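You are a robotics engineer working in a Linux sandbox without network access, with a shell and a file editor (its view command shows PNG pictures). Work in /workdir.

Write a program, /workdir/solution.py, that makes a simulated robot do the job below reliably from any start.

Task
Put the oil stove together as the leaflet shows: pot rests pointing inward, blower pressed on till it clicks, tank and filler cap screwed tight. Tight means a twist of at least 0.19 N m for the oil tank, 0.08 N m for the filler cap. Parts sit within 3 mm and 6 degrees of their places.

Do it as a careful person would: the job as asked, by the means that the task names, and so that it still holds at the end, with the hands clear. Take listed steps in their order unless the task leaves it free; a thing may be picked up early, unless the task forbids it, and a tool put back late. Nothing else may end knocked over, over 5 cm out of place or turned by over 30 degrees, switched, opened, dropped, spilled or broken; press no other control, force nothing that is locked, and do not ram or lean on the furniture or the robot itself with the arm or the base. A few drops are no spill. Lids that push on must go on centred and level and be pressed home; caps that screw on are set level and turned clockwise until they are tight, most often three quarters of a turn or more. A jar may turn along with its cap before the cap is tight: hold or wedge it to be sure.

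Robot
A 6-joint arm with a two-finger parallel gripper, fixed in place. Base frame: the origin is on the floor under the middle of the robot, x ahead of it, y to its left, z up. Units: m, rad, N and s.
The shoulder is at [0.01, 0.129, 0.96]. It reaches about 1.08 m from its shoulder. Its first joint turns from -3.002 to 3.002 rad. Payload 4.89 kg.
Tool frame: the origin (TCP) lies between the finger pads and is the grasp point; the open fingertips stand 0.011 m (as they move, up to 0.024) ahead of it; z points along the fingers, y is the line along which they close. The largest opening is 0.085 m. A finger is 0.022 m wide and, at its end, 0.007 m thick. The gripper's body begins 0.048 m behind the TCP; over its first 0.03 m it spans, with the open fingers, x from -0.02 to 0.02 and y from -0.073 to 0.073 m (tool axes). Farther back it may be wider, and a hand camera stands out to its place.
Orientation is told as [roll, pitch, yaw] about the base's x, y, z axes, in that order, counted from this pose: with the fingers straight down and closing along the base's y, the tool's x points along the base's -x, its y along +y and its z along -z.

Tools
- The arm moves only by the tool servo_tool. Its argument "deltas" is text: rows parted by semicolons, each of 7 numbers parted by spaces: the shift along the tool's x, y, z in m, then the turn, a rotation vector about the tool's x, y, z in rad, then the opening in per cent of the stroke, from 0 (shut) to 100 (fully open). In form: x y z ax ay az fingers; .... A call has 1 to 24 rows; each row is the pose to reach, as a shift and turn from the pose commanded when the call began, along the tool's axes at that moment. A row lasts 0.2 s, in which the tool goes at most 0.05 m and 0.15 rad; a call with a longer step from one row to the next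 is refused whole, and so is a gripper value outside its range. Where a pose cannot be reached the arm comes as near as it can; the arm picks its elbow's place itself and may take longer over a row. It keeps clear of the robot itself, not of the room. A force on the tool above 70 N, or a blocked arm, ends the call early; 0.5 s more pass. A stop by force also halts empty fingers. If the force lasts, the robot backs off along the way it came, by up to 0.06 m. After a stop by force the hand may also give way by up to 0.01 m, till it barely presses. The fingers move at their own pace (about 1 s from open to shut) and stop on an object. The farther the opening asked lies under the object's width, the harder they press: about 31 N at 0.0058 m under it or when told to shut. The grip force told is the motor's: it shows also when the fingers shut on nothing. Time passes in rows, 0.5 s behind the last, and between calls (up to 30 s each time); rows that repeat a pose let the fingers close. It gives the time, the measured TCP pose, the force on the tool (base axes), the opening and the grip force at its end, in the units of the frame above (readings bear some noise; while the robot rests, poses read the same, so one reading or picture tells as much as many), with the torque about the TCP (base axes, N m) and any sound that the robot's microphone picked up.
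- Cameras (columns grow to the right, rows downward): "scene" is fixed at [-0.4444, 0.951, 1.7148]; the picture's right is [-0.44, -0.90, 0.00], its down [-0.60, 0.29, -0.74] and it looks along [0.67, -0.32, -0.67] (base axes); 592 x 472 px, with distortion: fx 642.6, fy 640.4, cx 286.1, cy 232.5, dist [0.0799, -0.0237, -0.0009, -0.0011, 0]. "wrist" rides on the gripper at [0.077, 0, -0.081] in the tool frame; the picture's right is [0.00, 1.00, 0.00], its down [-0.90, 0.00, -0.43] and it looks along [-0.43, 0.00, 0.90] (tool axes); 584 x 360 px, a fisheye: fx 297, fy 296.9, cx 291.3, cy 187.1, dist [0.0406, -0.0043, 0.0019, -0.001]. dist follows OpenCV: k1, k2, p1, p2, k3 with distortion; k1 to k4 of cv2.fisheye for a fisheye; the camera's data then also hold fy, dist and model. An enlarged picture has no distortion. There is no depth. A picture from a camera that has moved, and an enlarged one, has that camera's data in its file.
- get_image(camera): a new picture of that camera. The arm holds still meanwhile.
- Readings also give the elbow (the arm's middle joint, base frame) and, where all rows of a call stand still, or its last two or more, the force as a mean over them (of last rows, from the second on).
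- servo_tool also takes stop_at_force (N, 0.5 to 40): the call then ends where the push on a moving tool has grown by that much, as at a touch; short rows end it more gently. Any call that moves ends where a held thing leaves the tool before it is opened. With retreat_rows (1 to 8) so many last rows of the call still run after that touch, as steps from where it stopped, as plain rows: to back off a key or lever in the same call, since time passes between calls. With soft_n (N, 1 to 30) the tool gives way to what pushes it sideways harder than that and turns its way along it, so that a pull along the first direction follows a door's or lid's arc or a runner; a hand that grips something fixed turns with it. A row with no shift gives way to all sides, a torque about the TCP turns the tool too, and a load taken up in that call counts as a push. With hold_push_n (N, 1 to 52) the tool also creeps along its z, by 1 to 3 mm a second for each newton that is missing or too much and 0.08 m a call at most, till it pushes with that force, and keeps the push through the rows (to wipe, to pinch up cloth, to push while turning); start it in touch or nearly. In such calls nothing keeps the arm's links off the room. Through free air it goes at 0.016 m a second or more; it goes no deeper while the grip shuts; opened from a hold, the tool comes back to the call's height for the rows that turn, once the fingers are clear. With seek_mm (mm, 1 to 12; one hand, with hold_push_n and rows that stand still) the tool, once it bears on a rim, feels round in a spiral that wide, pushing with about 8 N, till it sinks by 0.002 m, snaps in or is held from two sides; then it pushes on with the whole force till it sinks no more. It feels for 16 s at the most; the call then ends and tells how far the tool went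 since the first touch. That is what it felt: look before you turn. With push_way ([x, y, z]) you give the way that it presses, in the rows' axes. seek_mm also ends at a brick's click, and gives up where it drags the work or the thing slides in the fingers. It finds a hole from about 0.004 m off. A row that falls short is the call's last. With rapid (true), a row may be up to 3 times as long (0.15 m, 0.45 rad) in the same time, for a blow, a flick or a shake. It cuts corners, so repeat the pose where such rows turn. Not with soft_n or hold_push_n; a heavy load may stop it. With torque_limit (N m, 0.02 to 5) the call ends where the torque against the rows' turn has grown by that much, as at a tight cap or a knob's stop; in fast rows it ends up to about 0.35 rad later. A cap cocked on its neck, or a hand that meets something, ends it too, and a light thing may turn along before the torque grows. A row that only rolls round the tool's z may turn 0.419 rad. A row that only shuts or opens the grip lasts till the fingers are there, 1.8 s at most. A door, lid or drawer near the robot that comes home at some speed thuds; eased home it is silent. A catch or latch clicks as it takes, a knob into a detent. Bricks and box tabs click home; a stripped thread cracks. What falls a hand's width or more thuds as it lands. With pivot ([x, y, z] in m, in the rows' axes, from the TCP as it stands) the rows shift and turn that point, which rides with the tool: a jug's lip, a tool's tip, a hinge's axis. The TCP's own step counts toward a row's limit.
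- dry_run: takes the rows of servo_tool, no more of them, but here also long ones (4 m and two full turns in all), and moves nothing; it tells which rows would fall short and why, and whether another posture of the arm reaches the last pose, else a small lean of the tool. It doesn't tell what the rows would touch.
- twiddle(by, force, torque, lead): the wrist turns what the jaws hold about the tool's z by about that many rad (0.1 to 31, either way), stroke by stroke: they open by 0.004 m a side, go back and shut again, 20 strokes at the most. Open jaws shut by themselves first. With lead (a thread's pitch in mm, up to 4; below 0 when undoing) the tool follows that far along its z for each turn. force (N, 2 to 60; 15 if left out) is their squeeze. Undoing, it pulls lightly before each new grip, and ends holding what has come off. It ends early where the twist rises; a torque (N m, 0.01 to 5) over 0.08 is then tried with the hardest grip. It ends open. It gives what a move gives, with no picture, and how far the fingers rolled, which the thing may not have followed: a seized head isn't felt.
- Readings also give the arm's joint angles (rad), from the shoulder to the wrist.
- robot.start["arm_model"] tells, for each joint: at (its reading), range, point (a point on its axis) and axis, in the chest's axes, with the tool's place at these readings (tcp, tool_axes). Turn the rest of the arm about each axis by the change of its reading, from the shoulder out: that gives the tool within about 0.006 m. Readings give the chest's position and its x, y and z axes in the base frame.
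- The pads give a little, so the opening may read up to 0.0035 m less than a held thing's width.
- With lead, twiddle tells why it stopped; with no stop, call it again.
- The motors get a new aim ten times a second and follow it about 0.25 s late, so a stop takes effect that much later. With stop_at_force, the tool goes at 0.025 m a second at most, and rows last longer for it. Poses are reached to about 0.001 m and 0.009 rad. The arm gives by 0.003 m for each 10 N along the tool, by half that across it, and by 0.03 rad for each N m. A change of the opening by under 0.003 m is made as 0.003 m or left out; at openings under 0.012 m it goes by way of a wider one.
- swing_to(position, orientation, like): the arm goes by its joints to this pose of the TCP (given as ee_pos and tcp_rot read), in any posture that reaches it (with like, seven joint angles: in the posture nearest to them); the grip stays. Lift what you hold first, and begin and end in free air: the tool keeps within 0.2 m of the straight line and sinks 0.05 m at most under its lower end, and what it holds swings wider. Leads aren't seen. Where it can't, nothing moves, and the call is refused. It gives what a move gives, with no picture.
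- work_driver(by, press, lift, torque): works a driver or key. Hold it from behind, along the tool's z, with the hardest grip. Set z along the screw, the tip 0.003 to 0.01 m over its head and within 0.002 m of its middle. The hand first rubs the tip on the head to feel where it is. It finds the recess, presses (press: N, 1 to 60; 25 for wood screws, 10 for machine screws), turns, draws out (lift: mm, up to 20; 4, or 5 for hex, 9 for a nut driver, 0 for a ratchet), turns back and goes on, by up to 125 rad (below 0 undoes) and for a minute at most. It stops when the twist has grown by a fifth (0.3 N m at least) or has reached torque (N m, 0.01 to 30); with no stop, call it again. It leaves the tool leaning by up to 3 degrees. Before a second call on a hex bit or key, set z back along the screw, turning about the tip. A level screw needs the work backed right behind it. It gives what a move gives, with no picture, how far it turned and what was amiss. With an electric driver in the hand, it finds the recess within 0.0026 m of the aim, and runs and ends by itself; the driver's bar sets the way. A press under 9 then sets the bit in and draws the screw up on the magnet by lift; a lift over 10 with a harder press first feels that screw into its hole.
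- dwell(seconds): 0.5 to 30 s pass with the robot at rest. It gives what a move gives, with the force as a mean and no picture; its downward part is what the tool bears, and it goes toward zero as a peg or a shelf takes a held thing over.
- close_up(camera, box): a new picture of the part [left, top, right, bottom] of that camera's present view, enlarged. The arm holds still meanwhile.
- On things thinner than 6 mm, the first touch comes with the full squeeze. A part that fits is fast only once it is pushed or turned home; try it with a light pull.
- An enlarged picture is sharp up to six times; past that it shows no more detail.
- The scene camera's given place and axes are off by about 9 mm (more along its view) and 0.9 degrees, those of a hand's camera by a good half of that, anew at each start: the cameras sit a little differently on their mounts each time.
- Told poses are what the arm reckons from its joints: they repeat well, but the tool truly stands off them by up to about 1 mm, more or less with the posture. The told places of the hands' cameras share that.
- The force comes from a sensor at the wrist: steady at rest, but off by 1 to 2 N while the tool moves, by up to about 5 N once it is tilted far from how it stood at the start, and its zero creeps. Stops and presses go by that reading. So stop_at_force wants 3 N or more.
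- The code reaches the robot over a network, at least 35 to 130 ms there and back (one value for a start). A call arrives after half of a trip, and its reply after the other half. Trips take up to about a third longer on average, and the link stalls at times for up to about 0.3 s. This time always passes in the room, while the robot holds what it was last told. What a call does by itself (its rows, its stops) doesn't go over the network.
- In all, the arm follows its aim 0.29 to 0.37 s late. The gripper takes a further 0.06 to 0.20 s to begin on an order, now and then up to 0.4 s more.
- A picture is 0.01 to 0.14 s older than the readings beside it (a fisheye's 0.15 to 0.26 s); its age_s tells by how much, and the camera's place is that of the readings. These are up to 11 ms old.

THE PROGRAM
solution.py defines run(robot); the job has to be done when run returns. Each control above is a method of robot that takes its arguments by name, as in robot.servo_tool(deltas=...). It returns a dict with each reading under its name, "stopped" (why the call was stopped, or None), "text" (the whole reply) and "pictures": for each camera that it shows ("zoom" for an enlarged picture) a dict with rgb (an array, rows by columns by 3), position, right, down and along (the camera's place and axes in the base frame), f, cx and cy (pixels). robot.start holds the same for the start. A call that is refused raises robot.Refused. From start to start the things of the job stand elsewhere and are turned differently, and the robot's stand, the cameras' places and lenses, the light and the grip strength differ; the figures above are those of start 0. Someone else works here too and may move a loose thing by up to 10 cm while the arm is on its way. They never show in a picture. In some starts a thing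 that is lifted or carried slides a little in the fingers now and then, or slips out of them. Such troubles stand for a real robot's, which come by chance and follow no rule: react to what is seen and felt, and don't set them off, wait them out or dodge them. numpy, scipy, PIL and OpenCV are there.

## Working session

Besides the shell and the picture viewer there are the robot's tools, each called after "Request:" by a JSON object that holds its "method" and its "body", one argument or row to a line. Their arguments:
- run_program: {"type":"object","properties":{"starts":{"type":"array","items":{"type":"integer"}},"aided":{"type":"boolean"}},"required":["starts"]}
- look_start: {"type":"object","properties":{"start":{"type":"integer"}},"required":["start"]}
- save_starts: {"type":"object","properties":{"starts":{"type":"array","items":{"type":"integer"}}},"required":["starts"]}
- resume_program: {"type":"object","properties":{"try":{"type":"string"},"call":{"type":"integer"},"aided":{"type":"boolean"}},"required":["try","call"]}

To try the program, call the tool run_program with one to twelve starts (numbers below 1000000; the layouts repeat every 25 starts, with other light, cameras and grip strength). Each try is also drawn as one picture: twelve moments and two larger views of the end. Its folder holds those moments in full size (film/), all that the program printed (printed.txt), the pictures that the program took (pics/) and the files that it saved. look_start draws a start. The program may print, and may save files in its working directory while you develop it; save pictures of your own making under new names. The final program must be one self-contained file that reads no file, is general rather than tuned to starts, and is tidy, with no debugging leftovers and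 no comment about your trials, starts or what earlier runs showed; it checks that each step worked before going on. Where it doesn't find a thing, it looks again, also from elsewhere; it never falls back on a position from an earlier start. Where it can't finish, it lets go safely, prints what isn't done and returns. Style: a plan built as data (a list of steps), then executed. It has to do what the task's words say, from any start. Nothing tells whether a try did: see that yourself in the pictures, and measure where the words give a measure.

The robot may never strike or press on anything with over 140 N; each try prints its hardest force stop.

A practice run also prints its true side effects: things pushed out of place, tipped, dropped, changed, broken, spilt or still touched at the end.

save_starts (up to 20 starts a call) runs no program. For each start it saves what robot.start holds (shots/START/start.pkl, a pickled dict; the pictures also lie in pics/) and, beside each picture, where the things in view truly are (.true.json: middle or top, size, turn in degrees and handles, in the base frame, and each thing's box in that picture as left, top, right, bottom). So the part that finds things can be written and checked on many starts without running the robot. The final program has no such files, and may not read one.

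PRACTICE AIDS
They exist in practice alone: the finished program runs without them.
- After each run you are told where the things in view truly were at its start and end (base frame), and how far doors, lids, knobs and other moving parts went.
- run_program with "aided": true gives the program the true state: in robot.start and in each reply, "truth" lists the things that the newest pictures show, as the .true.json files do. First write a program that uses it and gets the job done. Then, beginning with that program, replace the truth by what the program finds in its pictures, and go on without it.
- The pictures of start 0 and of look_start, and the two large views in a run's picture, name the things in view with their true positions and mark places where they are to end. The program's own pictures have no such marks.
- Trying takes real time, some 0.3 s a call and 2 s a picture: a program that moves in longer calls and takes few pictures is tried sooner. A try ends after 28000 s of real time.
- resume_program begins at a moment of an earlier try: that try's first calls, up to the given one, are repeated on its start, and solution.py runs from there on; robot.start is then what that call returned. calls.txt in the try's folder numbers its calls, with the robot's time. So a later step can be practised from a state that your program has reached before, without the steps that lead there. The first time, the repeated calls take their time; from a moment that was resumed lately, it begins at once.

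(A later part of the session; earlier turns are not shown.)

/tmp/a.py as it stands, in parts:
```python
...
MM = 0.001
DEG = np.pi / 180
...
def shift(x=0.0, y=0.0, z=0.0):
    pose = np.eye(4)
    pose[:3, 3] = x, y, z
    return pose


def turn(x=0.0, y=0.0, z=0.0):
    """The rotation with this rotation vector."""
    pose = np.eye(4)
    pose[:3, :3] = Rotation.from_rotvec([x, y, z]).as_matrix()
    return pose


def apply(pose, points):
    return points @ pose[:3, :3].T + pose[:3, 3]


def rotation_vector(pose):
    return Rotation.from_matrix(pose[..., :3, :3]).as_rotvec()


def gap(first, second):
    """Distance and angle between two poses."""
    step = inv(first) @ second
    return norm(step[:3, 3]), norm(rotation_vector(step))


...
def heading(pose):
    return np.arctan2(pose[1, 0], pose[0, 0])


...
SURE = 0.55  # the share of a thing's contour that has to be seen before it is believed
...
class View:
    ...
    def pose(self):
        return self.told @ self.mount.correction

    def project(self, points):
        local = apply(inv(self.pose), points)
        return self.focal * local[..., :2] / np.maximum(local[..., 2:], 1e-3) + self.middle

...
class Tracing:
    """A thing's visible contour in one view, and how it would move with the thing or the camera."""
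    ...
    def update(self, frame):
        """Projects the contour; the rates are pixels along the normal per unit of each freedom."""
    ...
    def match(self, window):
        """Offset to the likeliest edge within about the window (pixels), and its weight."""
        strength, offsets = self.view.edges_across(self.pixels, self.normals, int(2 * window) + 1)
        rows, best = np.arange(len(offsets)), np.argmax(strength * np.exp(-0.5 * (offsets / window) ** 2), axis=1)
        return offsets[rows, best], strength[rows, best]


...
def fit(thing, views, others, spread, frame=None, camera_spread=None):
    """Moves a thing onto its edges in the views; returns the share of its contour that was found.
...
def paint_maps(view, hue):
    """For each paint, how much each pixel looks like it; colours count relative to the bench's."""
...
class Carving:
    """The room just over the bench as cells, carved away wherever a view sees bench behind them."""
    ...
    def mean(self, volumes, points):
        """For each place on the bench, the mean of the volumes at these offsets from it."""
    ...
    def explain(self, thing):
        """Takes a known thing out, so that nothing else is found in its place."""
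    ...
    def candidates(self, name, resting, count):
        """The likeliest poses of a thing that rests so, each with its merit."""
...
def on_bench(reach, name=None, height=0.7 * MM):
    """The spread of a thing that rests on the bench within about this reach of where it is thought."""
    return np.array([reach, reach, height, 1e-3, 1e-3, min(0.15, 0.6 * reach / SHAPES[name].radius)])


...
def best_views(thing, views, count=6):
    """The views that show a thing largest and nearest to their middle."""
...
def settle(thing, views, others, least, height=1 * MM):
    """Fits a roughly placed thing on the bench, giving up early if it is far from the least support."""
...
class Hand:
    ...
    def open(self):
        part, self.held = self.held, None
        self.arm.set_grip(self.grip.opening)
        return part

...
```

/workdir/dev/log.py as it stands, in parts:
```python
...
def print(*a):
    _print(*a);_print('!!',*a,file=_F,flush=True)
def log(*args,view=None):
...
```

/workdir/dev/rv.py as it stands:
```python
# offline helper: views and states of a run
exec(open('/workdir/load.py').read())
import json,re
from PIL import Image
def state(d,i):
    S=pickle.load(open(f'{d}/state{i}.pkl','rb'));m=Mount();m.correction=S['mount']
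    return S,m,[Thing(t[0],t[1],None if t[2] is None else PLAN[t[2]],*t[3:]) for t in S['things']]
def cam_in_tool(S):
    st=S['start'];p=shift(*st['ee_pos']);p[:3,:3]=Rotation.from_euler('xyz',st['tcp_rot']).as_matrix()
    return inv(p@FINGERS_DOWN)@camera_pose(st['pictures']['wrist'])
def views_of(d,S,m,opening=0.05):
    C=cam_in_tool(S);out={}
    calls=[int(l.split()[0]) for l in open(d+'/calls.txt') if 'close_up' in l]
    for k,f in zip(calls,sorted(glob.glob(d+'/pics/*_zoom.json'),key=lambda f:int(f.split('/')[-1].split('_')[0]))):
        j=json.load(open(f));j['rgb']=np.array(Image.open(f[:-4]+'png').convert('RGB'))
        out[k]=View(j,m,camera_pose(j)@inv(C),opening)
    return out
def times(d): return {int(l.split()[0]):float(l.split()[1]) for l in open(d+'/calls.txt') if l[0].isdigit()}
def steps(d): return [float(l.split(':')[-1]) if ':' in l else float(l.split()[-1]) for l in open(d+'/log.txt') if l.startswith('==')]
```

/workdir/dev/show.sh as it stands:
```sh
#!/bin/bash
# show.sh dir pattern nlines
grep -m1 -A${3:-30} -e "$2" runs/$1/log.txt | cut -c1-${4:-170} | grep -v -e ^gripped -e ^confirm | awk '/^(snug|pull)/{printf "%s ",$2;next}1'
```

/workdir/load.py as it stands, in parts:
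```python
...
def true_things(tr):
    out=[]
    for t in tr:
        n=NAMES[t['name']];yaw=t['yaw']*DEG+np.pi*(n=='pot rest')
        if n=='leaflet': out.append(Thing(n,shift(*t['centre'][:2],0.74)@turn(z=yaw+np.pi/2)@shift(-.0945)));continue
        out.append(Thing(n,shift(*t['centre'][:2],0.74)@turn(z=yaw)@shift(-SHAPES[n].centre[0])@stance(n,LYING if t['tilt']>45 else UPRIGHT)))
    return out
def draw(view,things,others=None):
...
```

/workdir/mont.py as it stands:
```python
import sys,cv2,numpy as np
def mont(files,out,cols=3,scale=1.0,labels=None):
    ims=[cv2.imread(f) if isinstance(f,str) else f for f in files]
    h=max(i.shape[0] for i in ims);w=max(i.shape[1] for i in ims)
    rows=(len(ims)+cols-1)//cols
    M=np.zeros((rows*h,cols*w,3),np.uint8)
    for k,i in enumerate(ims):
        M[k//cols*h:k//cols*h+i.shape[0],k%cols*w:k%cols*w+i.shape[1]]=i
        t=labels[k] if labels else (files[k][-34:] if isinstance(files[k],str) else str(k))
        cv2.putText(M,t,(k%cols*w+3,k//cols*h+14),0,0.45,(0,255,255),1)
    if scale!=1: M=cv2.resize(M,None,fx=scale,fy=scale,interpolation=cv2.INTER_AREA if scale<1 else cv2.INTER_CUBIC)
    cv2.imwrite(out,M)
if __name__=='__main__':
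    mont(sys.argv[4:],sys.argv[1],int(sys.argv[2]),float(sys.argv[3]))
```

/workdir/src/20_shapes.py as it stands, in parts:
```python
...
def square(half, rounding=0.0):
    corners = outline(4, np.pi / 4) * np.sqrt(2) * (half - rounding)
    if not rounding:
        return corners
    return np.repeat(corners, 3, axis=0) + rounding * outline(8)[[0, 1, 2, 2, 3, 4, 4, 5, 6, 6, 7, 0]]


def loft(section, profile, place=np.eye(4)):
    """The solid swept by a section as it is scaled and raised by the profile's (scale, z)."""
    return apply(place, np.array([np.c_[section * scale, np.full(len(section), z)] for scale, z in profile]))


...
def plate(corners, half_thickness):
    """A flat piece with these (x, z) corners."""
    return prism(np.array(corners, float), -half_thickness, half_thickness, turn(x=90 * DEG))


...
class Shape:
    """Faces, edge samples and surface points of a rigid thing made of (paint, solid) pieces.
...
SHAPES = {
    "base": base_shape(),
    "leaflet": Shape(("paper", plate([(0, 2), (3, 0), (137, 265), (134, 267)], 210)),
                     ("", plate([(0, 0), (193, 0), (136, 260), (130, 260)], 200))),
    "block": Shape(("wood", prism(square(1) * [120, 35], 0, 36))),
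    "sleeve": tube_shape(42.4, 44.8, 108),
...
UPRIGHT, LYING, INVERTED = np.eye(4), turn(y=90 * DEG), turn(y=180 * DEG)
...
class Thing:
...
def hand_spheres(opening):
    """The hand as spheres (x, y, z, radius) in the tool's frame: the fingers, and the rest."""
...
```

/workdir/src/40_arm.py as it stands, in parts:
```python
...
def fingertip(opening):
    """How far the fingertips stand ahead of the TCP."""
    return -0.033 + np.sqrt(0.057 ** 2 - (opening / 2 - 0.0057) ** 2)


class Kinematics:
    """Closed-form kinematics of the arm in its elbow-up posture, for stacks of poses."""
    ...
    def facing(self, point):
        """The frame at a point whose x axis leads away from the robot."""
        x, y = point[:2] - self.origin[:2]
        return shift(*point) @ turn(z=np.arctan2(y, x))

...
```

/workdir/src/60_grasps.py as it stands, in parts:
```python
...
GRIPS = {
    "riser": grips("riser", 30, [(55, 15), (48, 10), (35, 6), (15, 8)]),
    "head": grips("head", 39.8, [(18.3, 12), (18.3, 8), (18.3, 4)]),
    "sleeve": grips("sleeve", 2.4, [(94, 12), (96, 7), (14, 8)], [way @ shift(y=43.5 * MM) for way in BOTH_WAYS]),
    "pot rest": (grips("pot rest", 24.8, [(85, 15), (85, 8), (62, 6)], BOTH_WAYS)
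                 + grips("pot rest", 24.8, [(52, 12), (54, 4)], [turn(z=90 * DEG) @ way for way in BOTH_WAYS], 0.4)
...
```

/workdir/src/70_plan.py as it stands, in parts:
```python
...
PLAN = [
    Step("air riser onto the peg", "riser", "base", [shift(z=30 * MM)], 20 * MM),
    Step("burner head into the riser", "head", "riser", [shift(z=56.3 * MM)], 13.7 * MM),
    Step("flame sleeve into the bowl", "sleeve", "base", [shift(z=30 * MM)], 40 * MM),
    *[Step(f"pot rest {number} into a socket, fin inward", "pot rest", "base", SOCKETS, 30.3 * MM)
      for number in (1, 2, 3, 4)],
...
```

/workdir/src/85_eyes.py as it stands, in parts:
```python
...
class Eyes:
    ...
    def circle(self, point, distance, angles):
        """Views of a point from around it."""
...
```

```bash
cd /workdir && cat > t8.py <<'E'
exec(open('/workdir/load.py').read())
import json
for s in range(25):
    S=pickle.load(open(f'shots/{s}/start.pkl','rb'));K=Kinematics(S)
    tr={}
    for f in glob.glob(f'shots/{s}/**/*.true.json',recursive=True):
        t=json.load(open(f));t=t if isinstance(t,list) else t['things']
        for x in t: tr[(x['name'],tuple(x['centre']))]=x
    T=true_things(tr.values());sc=S['pictures']['scene'];eye,al=np.array(sc['position']),np.array(sc['along'])
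    ah=heading(K.facing(eye+al*(.74-eye[2])/al[2]))
    L=[t for t in T if t.name=='leaflet'];B=[t for t in T if t.name=='base'][0]
    if L:
        p=inv(shift(*K.origin[:2])@turn(z=ah))@L[0].pose; q=inv(L[0].pose)@B.pose; o=apply(inv(L[0].pose),K.origin)
        print(s,'ahead %.0f leaflet rel %.0f at %.2f %.2f | base in leaflet %.2f %.2f %.0f | robot in leaflet %.2f %.2f'%(ah/DEG,heading(p)/DEG,*p[:2,3],*q[:2,3],heading(q)/DEG,*o[:2]))
    else: print(s,'none')
E
python3 t8.py; grep -h 'found leaflet' runs/030*/log.txt
```

```text
0 none
1 none
2 none
3 none
4 none
5 none
6 none
7 none
8 none
9 none
10 none
11 none
12 none
13 none
14 none
15 none
16 none
17 none
18 none
19 none
20 none
21 none
22 none
23 none
24 none
found leaflet <700.9 694.5 742.9 mm -0.0 0.1 46.8 deg>
found leaflet <688.8 650.0 742.8 mm -0.1 0.0 58.2 deg>
found leaflet <771.8 625.5 742.5 mm -0.1 0.0 46.7 deg>
found leaflet <729.6 684.0 743.0 mm 0.1 0.1 43.4 deg>
found leaflet <1074.2 210.0 740.1 mm -0.0 -0.0 135.1 deg>
found leaflet <736.3 789.1 743.3 mm -0.1 0.0 47.3 deg>
found leaflet <804.3 686.0 740.5 mm 0.0 -0.0 41.8 deg>
found leaflet <793.8 622.0 737.5 mm -0.0 -0.0 42.5 deg>
```

```bash
cd /workdir && ls shots | head -40 | tr '\n' ' '; python3 - <<'E'
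import json,glob
f=glob.glob('/workdir/shots/3/**/*.true.json',recursive=True);print(f)
for g in f:
    t=json.load(open(g));t=t if isinstance(t,list) else t['things']
    print([x['name'] for x in t])
E
ls runs/030_start53; sed -n 1,12p runs/030_start53/log.txt | cut -c1-200; grep -rl leaflet runs/030_start53 shots/3 | head
```

```text
0 1 10 11 12 13 14 15 16 17 18 19 2 20 21 22 23 24 3 4 5 6 7 8 9 ['/workdir/shots/3/pics/000_wrist.true.json', '/workdir/shots/3/pics/000_scene.true.json']
['stove base', 'air riser', 'brass burner head', 'flame sleeve', 'pot rest', 'pot rest', 'pot rest', 'pot rest', 'battery blower', 'oil tank', 'filler cap']
['stove base', 'air riser', 'brass burner head', 'flame sleeve', 'pot rest', 'pot rest', 'pot rest', 'pot rest', 'battery blower', 'oil tank', 'filler cap']
calls.txt
film
film.png
log.txt
o001.jpg
o002.jpg
o003.jpg
o004.jpg
o005.jpg
o006.jpg
o007.jpg
o008.jpg
o009.jpg
o010.jpg
o011.jpg
o012.jpg
o013.jpg
o014.jpg
o015.jpg
o016.jpg
o017.jpg
o018.jpg
o019.jpg
o020.jpg
o021.jpg
o022.jpg
o023.jpg
o024.jpg
o025.jpg
o026.jpg
o027.jpg
o028.jpg
o029.jpg
o030.jpg
o031.jpg
o032.jpg
o033.jpg
o034.jpg
o035.jpg
o036.jpg
o037.jpg
o038.jpg
o039.jpg
o040.jpg
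o041.jpg
o042.jpg
o043.jpg
o044.jpg
o045.jpg
o046.jpg
o047.jpg
o048.jpg
o049.jpg
o050.jpg
o051.jpg
o052.jpg
o053.jpg
o054.jpg
o055.jpg
o056.jpg
o057.jpg
o058.jpg
o059.jpg
o060.jpg
o061.jpg
o062.jpg
o063.jpg
o064.jpg
o065.jpg
o066.jpg
o067.jpg
o068.jpg
o069.jpg
o070.jpg
o071.jpg
o072.jpg
o073.jpg
o074.jpg
o075.jpg
o076.jpg
o077.jpg
o078.jpg
o079.jpg
o080.jpg
o081.jpg
o082.jpg
o083.jpg
o084.jpg
o085.jpg
o086.jpg
o087.jpg
o088.jpg
o089.jpg
o090.jpg
pics
printed.txt
solution.py
state0.pkl
state1.pkl
state2.pkl
state3.pkl
state4.pkl
state5.pkl
state6.pkl
state7.pkl
state8.pkl
state9.pkl
trace.txt
confirm base [0.761 0.658]
calibrated [0.789 0.769 0.767 0.745 0.762 0.718] <599.1 469.1 741.8 mm -0.0 -0.0 -44.5 deg> <0.9 1.5 -16.8 mm -0.3 -0.5 -0.2 deg>
found leaflet <688.8 650.0 742.8 mm -0.1 0.0 58.2 deg>
found block <808.9 234.0 739.8 mm 0.1 0.1 -135.3 deg>
found sleeve <420.5 855.0 740.2 mm -0.1 0.0 5.0 deg>
found tank <262.3 707.1 767.3 mm 104.8 37.1 -104.7 deg>
found blower <355.8 464.6 766.3 mm -93.8 49.5 93.7 deg>
found head <324.9 717.7 739.9 mm -0.0 0.0 -1.9 deg>
found pot rest <651.1 188.7 739.5 mm 0.0 -0.1 127.8 deg> <940.1 261.1 739.8 mm -0.0 -0.0 41.9 deg> <832.9 141.9 739.5 mm 0.0 -0.0 -21.8 deg> <723.6 271.8 739.4 mm 0.0 -0.0 -47.0 deg>
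found riser <398.6 591.4 739.5 mm -0.1 -0.0 7.6 deg>
found cap <865.0 400.1 740.1 mm -0.0 0.0 0.2 deg>
missing [] #1
runs/030_start53/state1.pkl
runs/030_start53/log.txt
runs/030_start53/state0.pkl
runs/030_start53/state3.pkl
runs/030_start53/solution.py
runs/030_start53/state9.pkl
runs/030_start53/state6.pkl
runs/030_start53/state4.pkl
runs/030_start53/state8.pkl
runs/030_start53/state5.pkl
```

```bash
cd /workdir && cat > t9.py <<'E'
exec(open('dev/rv.py').read())
import sys,os
ims=[]
for d in sys.argv[1:]:
    S,m,T=state(d,0);V=views_of(d,S,m,0.085);ks=sorted(V)[:15];views=[V[k] for k in ks]
    K=Kinematics(S['start']);sc=S['start']['pictures']['scene'];eye,al=np.array(sc['position']),np.array(sc['along'])
    ah=heading(K.facing(eye+al*(.74-eye[2])/al[2]))
    L=[t for t in T if t.name=='leaflet'][0];B=T[0]
    q=inv(L.pose)@B.pose; o=apply(inv(L.pose),K.origin)
    print(d,'ahead %.0f leaflet %.0f | base in leaflet %.2f %.2f %.0f | robot in leaflet %.2f %.2f'%(ah/DEG,heading(L.pose)/DEG,*q[:2,3],heading(q)/DEG,*o[:2]))
    for v in best_views(L,views,2): ims.append(draw(v,[L],T))
mont(ims,'v/m.jpg',4,.6)
E
python3 t9.py runs/030_start{50,53,54,56,58,61,63,65}; for d in runs/0[12]*; do grep -h -m1 'found leaflet' $d/log.txt 2>/dev/null; done | cut -c1-70 | sort -u | head -30
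```

```text
runs/030_start50 ahead 58 leaflet 47 | base in leaflet -0.24 0.01 -91 | robot in leaflet -0.95 -0.01
runs/030_start53 ahead 47 leaflet 58 | base in leaflet -0.20 -0.02 -103 | robot in leaflet -0.88 0.19
runs/030_start54 ahead 39 leaflet 47 | base in leaflet -0.25 0.03 -91 | robot in leaflet -0.94 0.09
runs/030_start56 ahead 46 leaflet 43 | base in leaflet -0.26 -0.02 -90 | robot in leaflet -0.96 -0.04
runs/030_start58 ahead 54 leaflet 135 | base in leaflet 0.66 0.10 103 | robot in leaflet 0.57 0.86
runs/030_start61 ahead 42 leaflet 47 | base in leaflet -0.20 -0.11 -91 | robot in leaflet -1.04 -0.04
runs/030_start63 ahead 37 leaflet 42 | base in leaflet -0.26 0.08 -87 | robot in leaflet -1.01 -0.02
runs/030_start65 ahead 48 leaflet 43 | base in leaflet -0.17 0.06 -83 | robot in leaflet -0.96 0.04
found leaflet <686.8 729.9 742.4 mm -0.0 0.0 48.2 deg>
found leaflet <746.8 675.3 743.5 mm 0.0 0.0 45.2 deg>
found leaflet <749.7 699.2 743.4 mm 0.0 0.1 44.1 deg>
found leaflet <843.3 -457.4 743.7 mm -0.0 0.1 -34.6 deg>
```

View /workdir/v/m.jpg

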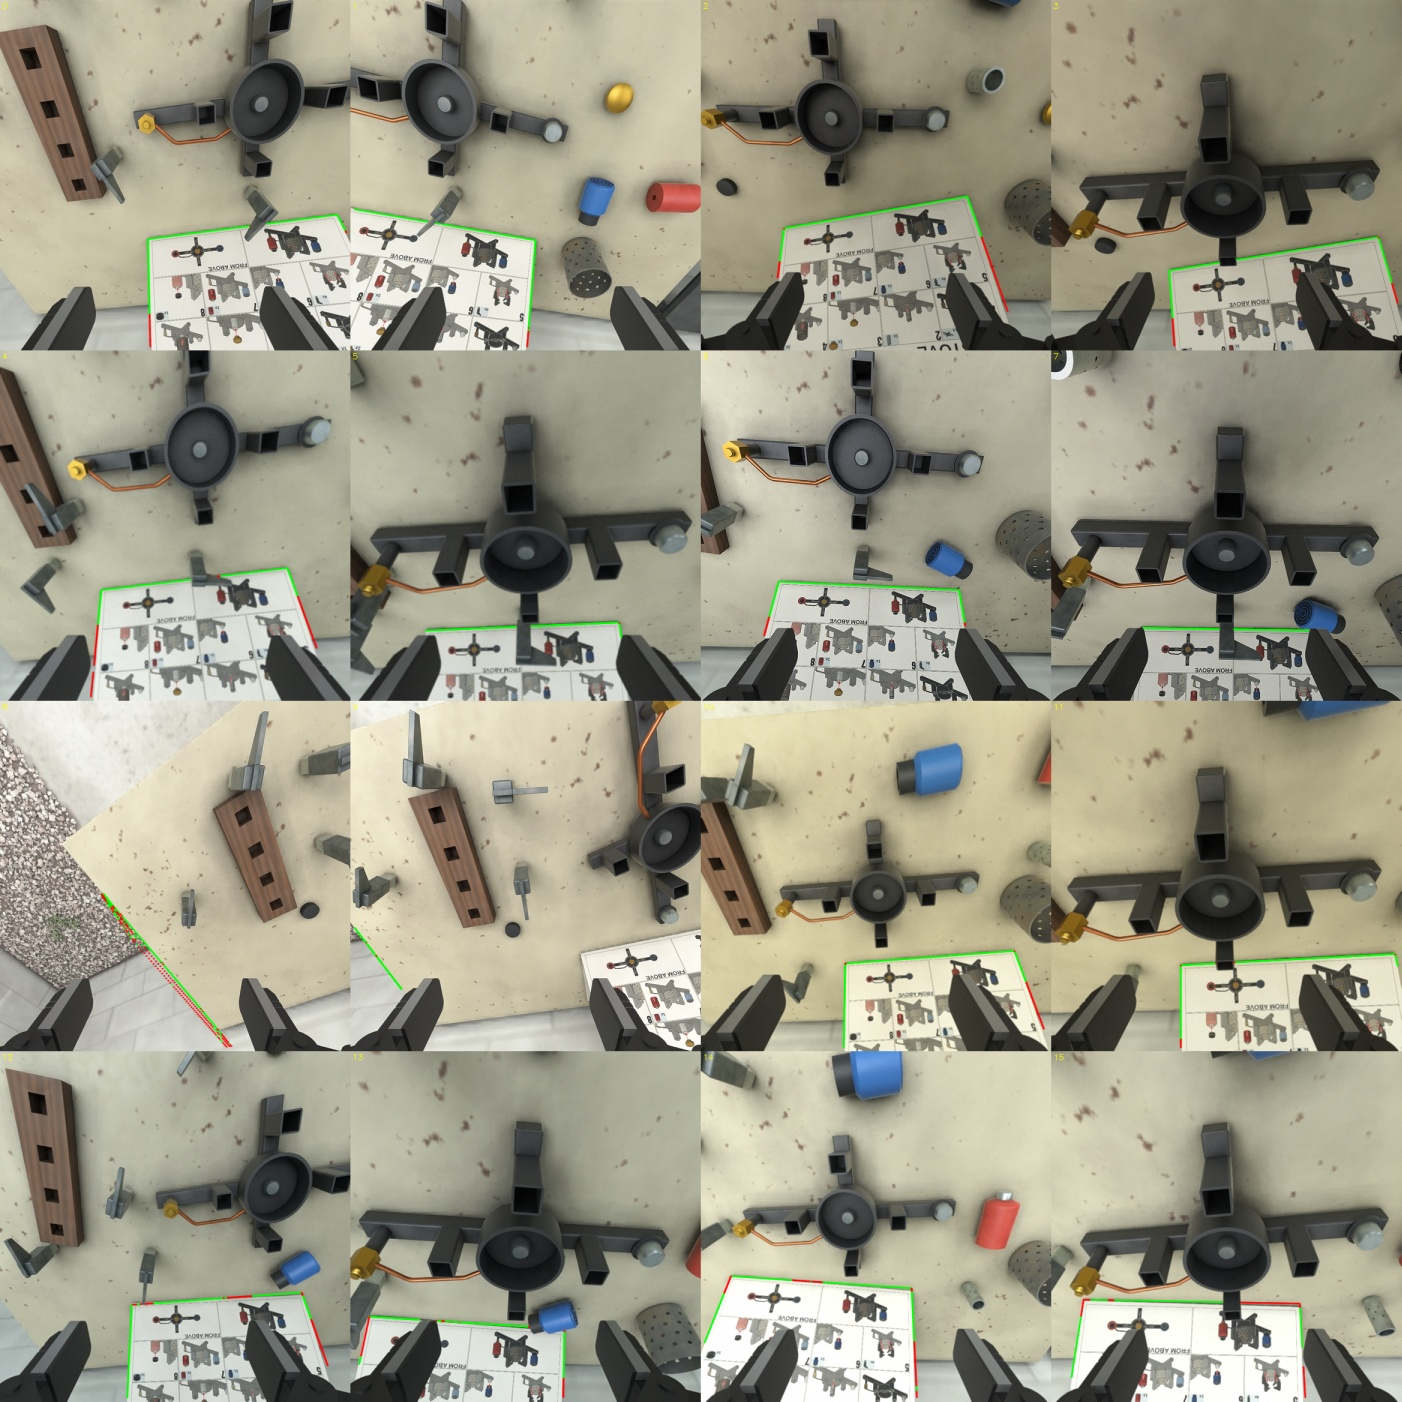

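```bash
cd /workdir && cat > t10.py <<'E'
exec(open('dev/rv.py').read())
import sys,os
ims=[]
for d in sys.argv[1:]:
    S,m,T=state(d,0);V=views_of(d,S,m,0.085);ks=sorted(V)[:15];views=[V[k] for k in ks]
    c=Carving(views,S['hue'],S['z']);c.explain(T[0]);print(d)
    for merit,place in c.candidates('leaflet',UPRIGHT,10):
        th=Thing('leaflet',place);s=settle(th,best_views(th,views),T[:1],SURE)
        t2=Thing('leaflet',place);bv=best_views(t2,views);fit(t2,bv,T[:1],on_bench(20*MM,'leaflet'));s2=settle(t2,bv,T[:1],SURE)
        print('  %.2f'%merit,place[:2,3],'%.0f'%(heading(place)/DEG),'%.2f %.2f'%(s,s2),t2.pose[:2,3],'%.0f'%(heading(t2.pose)/DEG))
    ims.append(np.uint8(255*np.clip(np.dstack([c.filled['paper'][0],c.filled['paper'][5],c.top*.3]),0,1))[::-1].copy())
    ims.append(np.uint8(255*np.clip(paint_maps(views[4],S['hue'])['paper'],0,1))[...,None].repeat(3,2));ims.append(views[4].rgb[...,::-1].copy())
mont(ims,'v/m.jpg',3,.7)
E
python3 t10.py runs/030_start{58,63}
```

```text
runs/030_start58
  0.68 [0.8219 0.978 ] -135 0.17 0.45 [0.7708 0.9311] -132
  0.66 [1.0739 0.206 ] 135 0.72 0.72 [1.0785 0.2143] 135
  0.65 [0.6539 0.81  ] 50 0.94 0.95 [0.6622 0.8226] 48
  0.64 [0.6539 0.826 ] 45 0.95 0.95 [0.6622 0.8226] 48
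  0.63 [0.7899 1.01  ] -135 0.13 0.32 [0.8508 1.0449] -130
  0.63 [0.8419 0.958 ] -135 0.12 0.51 [0.7643 0.938 ] -132
  0.60 [0.7659 1.034 ] -135 0.17 0.34 [0.6964 1.018 ] -136
  0.60 [1.0979 0.23  ] 135 0.73 0.74 [1.1308 0.2668] 135
  0.58 [0.6859 0.782 ] 55 0.42 0.99 [0.662  0.8225] 49
  0.57 [0.6419 0.934 ] 0 0.16 0.16 [0.6301 0.9486] 1
runs/030_start63
  0.68 [0.9647 0.5419] 120 0.14 0.16 [0.9803 0.5488] 118
  0.67 [0.7967 0.6779] 45 0.80 0.93 [0.8028 0.687 ] 40
  0.66 [1.1167 0.6859] -135 0.30 0.30 [1.1401 0.6786] -136
  0.65 [1.0087 0.5659] 120 0.18 0.18 [1.0114 0.5789] 118
  0.63 [0.9447 0.8579] -135 0.20 0.40 [1.0154 0.8985] -137
  0.63 [0.9607 0.8419] -135 0.21 0.33 [0.9172 0.7828] -141
  0.62 [1.0407 0.5819] 120 0.15 0.16 [1.0234 0.5812] 121
  0.62 [1.0287 0.7739] -135 0.24 0.22 [1.0524 0.7501] -140
  0.61 [1.0087 0.7939] -135 0.26 0.23 [0.9988 0.8073] -140
  0.60 [0.9287 0.8859] -130 0.12 0.43 [0.9911 0.924 ] -137
```

View /workdir/v/m.jpg

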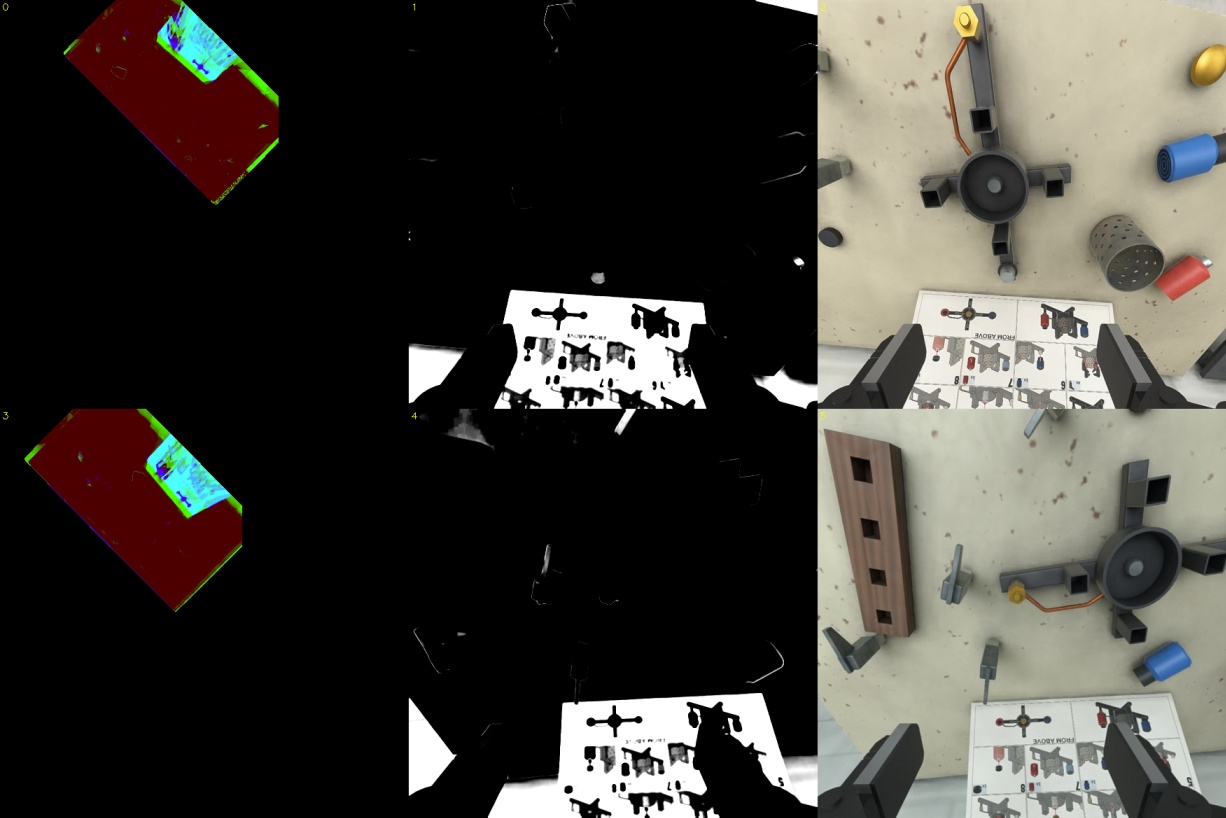

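```bash
cd /workdir && python3 - <<'E'
import glob,re,numpy as np
n=0
for f in sorted(glob.glob('runs/0[23]*/log.txt')):
    step=''
    for l in open(f):
        if l.startswith('=='): step=l[3:14]
        m=re.match(r'held \[(.*?)\] <(.*?) mm (.*?) deg> (#\d+)',l)
        if m:
            s,t,r=[np.array(x.split(),float) for x in m.groups()[:3]];n+=1
            if (np.linalg.norm(t)>2 or np.linalg.norm(r)>1.8) and len(s)==4: print(f[5:16],step,s.round(2),t,r[1],m.group(4))
print(n)
E
```

```text
024_start27 flame sleev [0.41 0.95 0.95 0.95] [ 0.8  0.  -0.7] -3.8 #18
024_start27 pot rest 4  [0.61 0.88 0.89 0.89] [1.7 0.3 3.8] -3.3 #44
024_start37 pot rest 1  [0.7  0.79 0.78 0.79] [ 1.2  0.  -2.4] -1.5 #32
024_start43 pot rest 1  [0.76 0.84 0.82 0.8 ] [-0.  -0.2  5. ] 2.4 #28
024_start43 pot rest 2  [0.68 0.76 0.76 0.76] [ 0.3  0.1 -0.4] 2.1 #36
024_start43 pot rest 3  [0.82 0.9  0.9  0.9 ] [ 1.9 -0.1 -2.1] -1.2 #44
024_start44 flame sleev [0.51 0.81 0.81 0.81] [-0.3  0.3  4.3] 0.1 #19
024_start44 blower pres [0.97 0.97 0.98 0.98] [ 1.9 -0.4  0.6] 0.4 #56
030_start50 pot rest 1  [0.76 0.84 0.86 0.77] [ 1.6 -0.2 -1.4] -1.7 #24
030_start50 blower pres [0.75 0.85 0.84 0.85] [ 1.6 -0.5 -1.9] -0.0 #51
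030_start53 pot rest 4  [0.78 0.88 0.86 0.87] [ 2.  -0.1 -2.3] -2.3 #44
030_start54 air riser o [0.44 0.88 0.88 0.88] [ 0.5 -0.2  2.4] 0.2 #7
030_start54 flame sleev [0.24 0.24 0.47 0.44] [-4.6 -0.4 -0.3] -18.5 #25
030_start54 flame sleev [0.07 0.13 0.2  0.18] [-1.9  0.5 -2.3] -24.6 #26
030_start56 blower pres [0.73 0.85 0.85 0.84] [ 1.2  0.3 -1.9] -0.0 #55
030_start61 pot rest 1  [0.68 0.73 0.88 0.88] [ 1.2 -0.   5.8] -2.3 #28
030_start61 blower pres [0.4  0.98 0.98 0.98] [2.1 0.1 0.3] 1.0 #58
030_start63 flame sleev [0.75 0.92 0.92 0.88] [ 2.2  1.  -0.3] -0.1 #15
030_start63 blower pres [0.74 0.86 0.81 0.81] [ 0.7 -0.3  2.3] -2.5 #47
030_start65 pot rest 2  [0.75 0.89 0.81 0.81] [ 1.5  0.2 -2. ] -1.6 #32
030_start65 pot rest 4  [0.64 0.72 0.65 0.66] [ 2.8  0.1 -4.5] -7.2 #45
304
```

```bash
cd /workdir && cat > t11.py <<'E'
exec(open('dev/rv.py').read())
d='runs/030_start65'
S,m,T=state(d,6);V=views_of(d,S,m,0.041);t=times(d);t0=steps(d)[6]
ks=[k for k in V if t[k]>t0];print([(k,t[k]) for k in ks[:10]])
mont([V[k].rgb[...,::-1].copy() for k in ks[:6]],'v/m.jpg',3,.9)
E
python3 t11.py; dev/show.sh 030_start65 '== pot rest 4' 12 190
```

```text
[(184, 349.3), (187, 356.2), (193, 366.0), (196, 372.6), (203, 381.9), (209, 390.8), (212, 395.4), (215, 400.6), (218, 405.5), (221, 415.9)]
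== pot rest 4 into a socket, fin inward : 349.2
move False <984.0 273.9 739.4 mm 0.0 -0.0 -81.8 deg> <-0.0 -7.5 60.9 mm -104.1 104.1 37.9 deg> <671.7 320.3 739.2 mm 0.0 0.0 -60.0 deg>
loose 0.8432 <0.3 -0.4 -0.2 mm 0.0 0.0 0.5 deg> #44
held [0.636 0.718 0.651 0.66] <2.8 0.1 -4.5 mm -0.0 -7.2 0.0 deg> #45
held [0.757 0.74 0.652 0.65] <0.0 0.2 -0.2 mm 0.4 -0.0 -0.2 deg> #46
put down 0.003137 [-0.2 0 2.9]
loose 0.1675 <-0.8 6.4 0.1 mm -0.0 0.0 91.5 deg> #47
!! pot rest 4 into a socket, fin inward: the pot rest is not as it was
found pot rest
missing ['pot rest'] #48
```

View /workdir/v/m.jpg

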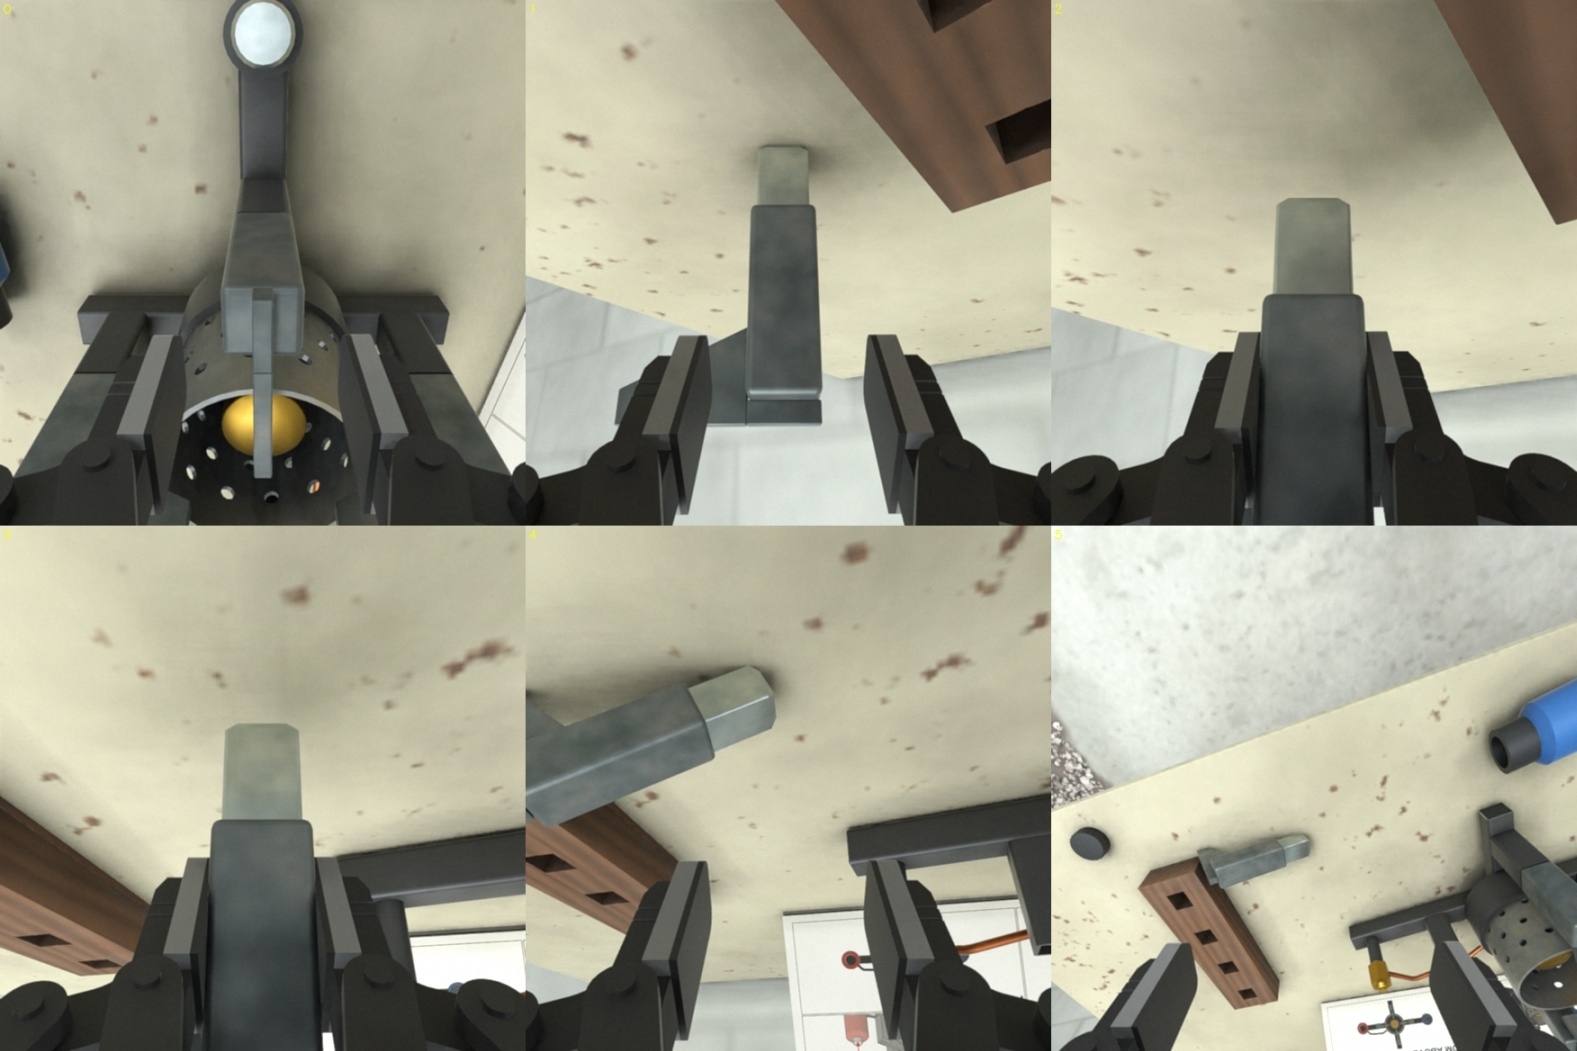

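```bash
cd /workdir && cat > t12.py <<'E'
exec(open('dev/rv.py').read())
d='runs/030_start65'
S,m,T=state(d,6);V=views_of(d,S,m,0.041)
P=[x for x in T if x.name=='pot rest' and not x.step][0]
ims=[]
def crop(v,th,pt,half=70,z=5):
    c=v.project(apply(th.pose,np.array(pt)*MM));x0,y0=(c-half).astype(int)
    im=cv2.warpAffine(v.rgb[...,::-1].copy(),np.float32([[z,0,-x0*z+z/2-.5],[0,z,-y0*z+z/2-.5]]),(2*half*z,2*half*z),flags=cv2.INTER_CUBIC)
    tr=Tracing(th,v,[],600);tr.update(np.eye(4))
    for p in tr.pixels: cv2.circle(im,tuple(np.round((p-[x0,y0]+.5)*z-.5).astype(int)),1,(0,0,255),-1)
    return im
v=V[187];print(settle(P,[v],[],SURE,.4*MM));ims+=[crop(v,P,(0,0,18),60,5),crop(v,P,(10,0,95),60,5)]
v=V[203];r=Rotation.from_rotvec
th=Thing('pot rest',shift(.6717,.3203,.7392)@turn(z=-60*DEG));best=None
down=turn(y=115*DEG)
for yaw in range(-90,-30,10):
  for a in (115,):
    t2=Thing('pot rest',shift(.6717,.3203,.7392)@turn(z=yaw*DEG)@shift(.005,0,.009)@turn(y=(180-a)*DEG))
    for sp in (8,3,1): s=fit(t2,[V[203],V[209]],[],[sp*MM]*3+[sp*.02]*3)
    if best is None or s>best[0]: best=(s,t2)
print(best[0],best[1].pose, apply(best[1].pose,SHAPES['pot rest'].corners)[:,2].min())
ims+=[crop(V[203],best[1],(0,0,20),100,3),crop(V[209],best[1],(0,0,60),100,3)]
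mont(ims,'v/m.jpg',2,1)
E
python3 t12.py
```

```text
0.8453285098075867
0.7352458834648132 [[ 0.212   0.8668  0.4514  0.6755]
 [-0.4104  0.4981 -0.7638  0.3124]
 [-0.8869 -0.0233  0.4613  0.7454]
 [ 0.      0.      0.      1.    ]] 0.7365459439557505
```

View /workdir/v/m.jpg

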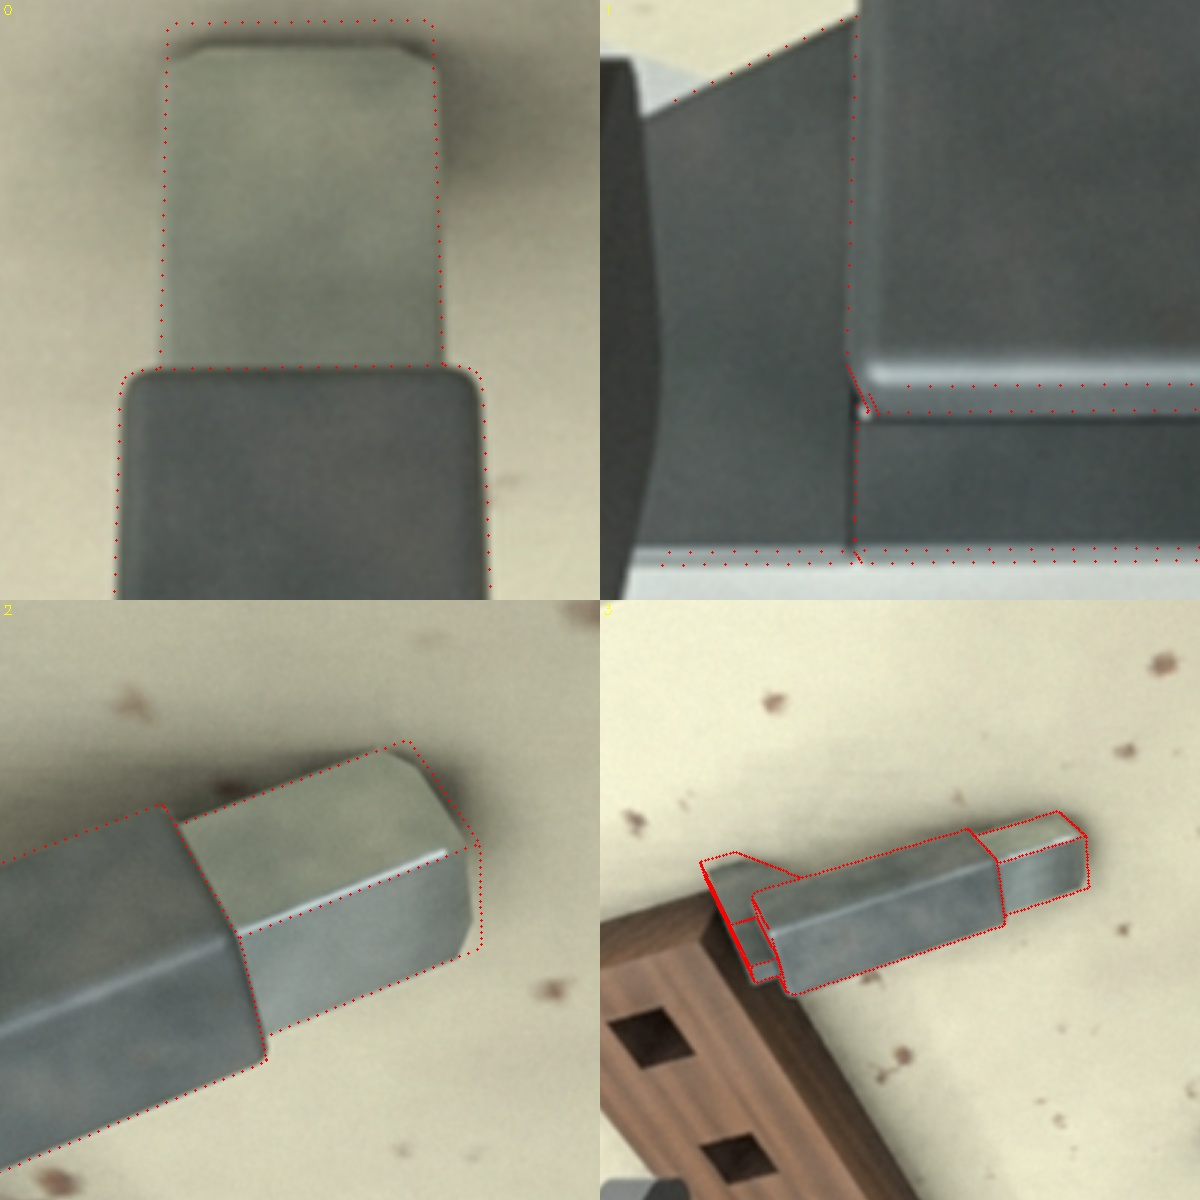

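```bash
cd /workdir && cat > dev/held.py <<'E'
# recorded first grasps: (run, step, name, source, tool, loose view, held views)
exec(open('/workdir/dev/rv.py').read())
def P(txt):
    t,r=re.match(r'<(.*?) mm (.*?) deg>',txt).groups();return shift(*np.array(t.split(),float)*MM)@turn(*np.array(r.split(),float)*DEG)
def grasps(d,which):
    L=open(d+'/log.txt').read().split('\n');t=times(d);S,m,T=state(d,0);V=None
    heads=[i for i,l in enumerate(L) if l.startswith('==') and 'inspect' not in l]
    for si,i in enumerate(heads[:10]):
        if PLAN[si].part not in which or not L[i+1].startswith('move'): continue
        blk=[l for l in L[i+2:i+8] if not l.startswith(('confirm','gripped'))]
        if not(blk[0].startswith('loose') and blk[1].startswith('held')): continue
        src,tool,goal=[P(x) for x in re.findall(r'<.*?>',L[i+1])];t0=float(L[i].split()[-1])
        g=min(GRIPS[PLAN[si].part],key=lambda g:sum(gap(g.tool,tool)))
        if V is None: V=views_of(d,S,m,0.05)
        ks=[k for k in sorted(V) if t[k]>t0+1][:3];vs=[V[k] for k in ks]
        vs[0].fingers=hand_spheres(round(g.opening,3))[0]
        for v in vs[1:]: v.fingers=hand_spheres(round(g.width,3))[0]
        yield si,PLAN[si].part,src,g,vs
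RUNS=[d for d in sorted(glob.glob('/workdir/runs/0[23][0-9]_*')) if d.split('/')[-1][:3] in('024','030')]
E
cat > t13.py <<'E'
exec(open('dev/held.py').read())
def rest(ch,sc,post):
    return Shape(("grey", loft(square(9.75), [(0,0),(sc,0),(1,ch),(1,31.7),(0,31.7)])),
                      ("grey", loft(square(12.4, 2), [(0, 31.7), (1-post/12.4, 31.7), (1,31.7+post), (1, 100.5), (0.9, 102), (0, 102)])),
                      ("grey", plate([(-12.3, 102), (12.4, 102), (12.4, 110), (-12.3, 110)], 2.9)),
                      ("grey", plate([(12.4, 76.4), (56, 98.2), (56, 110), (12.4, 110)], 2.9)))
G=[g for d in RUNS for g in grasps(d,['pot rest'])];print(len(G))
old=SHAPES['pot rest']
for nm,sh in [('old',old),('2.2/1',rest(2.2,.78,1.)),('2.2/.5',rest(2.2,.78,.5)),('2.8/1',rest(2.8,.75,1.)),('1.8/1.2',rest(1.8,.8,1.2))]:
    SHAPES['pot rest']=sh;R=[]
    for si,n,src,g,vs in G:
        th=Thing(n,src);s0=settle(th,vs[:1],[],SURE,.4*MM)
        v=vs[1];pads=v.tool@shift(z=fingertip(g.width)-12*MM);p0=v.tool@inv(g.tool)
        a=Thing(n,p0);s1=fit(a,[v],[],[.4*MM]*3+[.005,.004,.005],pads)
        b=Thing(n,p0);s2=fit(b,[v],[],[2.5*MM,.4*MM,2.5*MM,.005,.05,.005],pads)
        e=inv(pads)@b.pose@inv(p0)@pads;dz=(b.pose[:3,3]-p0[:3,3])@p0[:3,:3]
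        R.append([s0,s1,s2,*dz/MM,rotation_vector(e)[1]/DEG,(th.pose[2,3]-src[2,3])/MM])
    R=np.array(R);print(nm,'mean',R.mean(0).round(2),'rms',np.sqrt((R[:,3:]**2).mean(0)).round(2),'med|swing|',np.median(abs(R[:,6])).round(2),'max gain',np.sort(R[:,2]-R[:,1])[-5:].round(2))
E
python3 t13.py
```

```text
40
old mean [ 0.83  0.85  0.86  0.05  0.11  0.37 -0.34 -0.13] rms [0.71 0.54 0.67 1.23 0.33] med|swing| 0.28 max gain [0.04 0.06 0.07 0.07 0.09]
2.2/1 mean [ 0.83  0.88  0.87 -0.04  0.09  0.22  0.05 -0.06] rms [0.77 0.51 0.49 0.84 0.3 ] med|swing| 0.22 max gain [0.01 0.02 0.03 0.07 0.07]
2.2/.5 mean [ 0.84  0.88  0.89 -0.02  0.09  0.26 -0.1  -0.07] rms [0.66 0.51 0.5  0.72 0.32] med|swing| 0.18 max gain [0.02 0.03 0.03 0.04 0.05]
2.8/1 mean [ 0.84  0.88  0.89 -0.15  0.09  0.2  -0.   -0.03] rms [0.85 0.51 0.48 0.8  0.29] med|swing| 0.19 max gain [0.01 0.02 0.05 0.06 0.08]
1.8/1.2 mean [ 0.83  0.85  0.86 -0.08  0.1   0.14  0.16 -0.09] rms [0.86 0.51 0.49 0.96 0.29] med|swing| 0.33 max gain [0.04 0.05 0.06 0.07 0.09]
```

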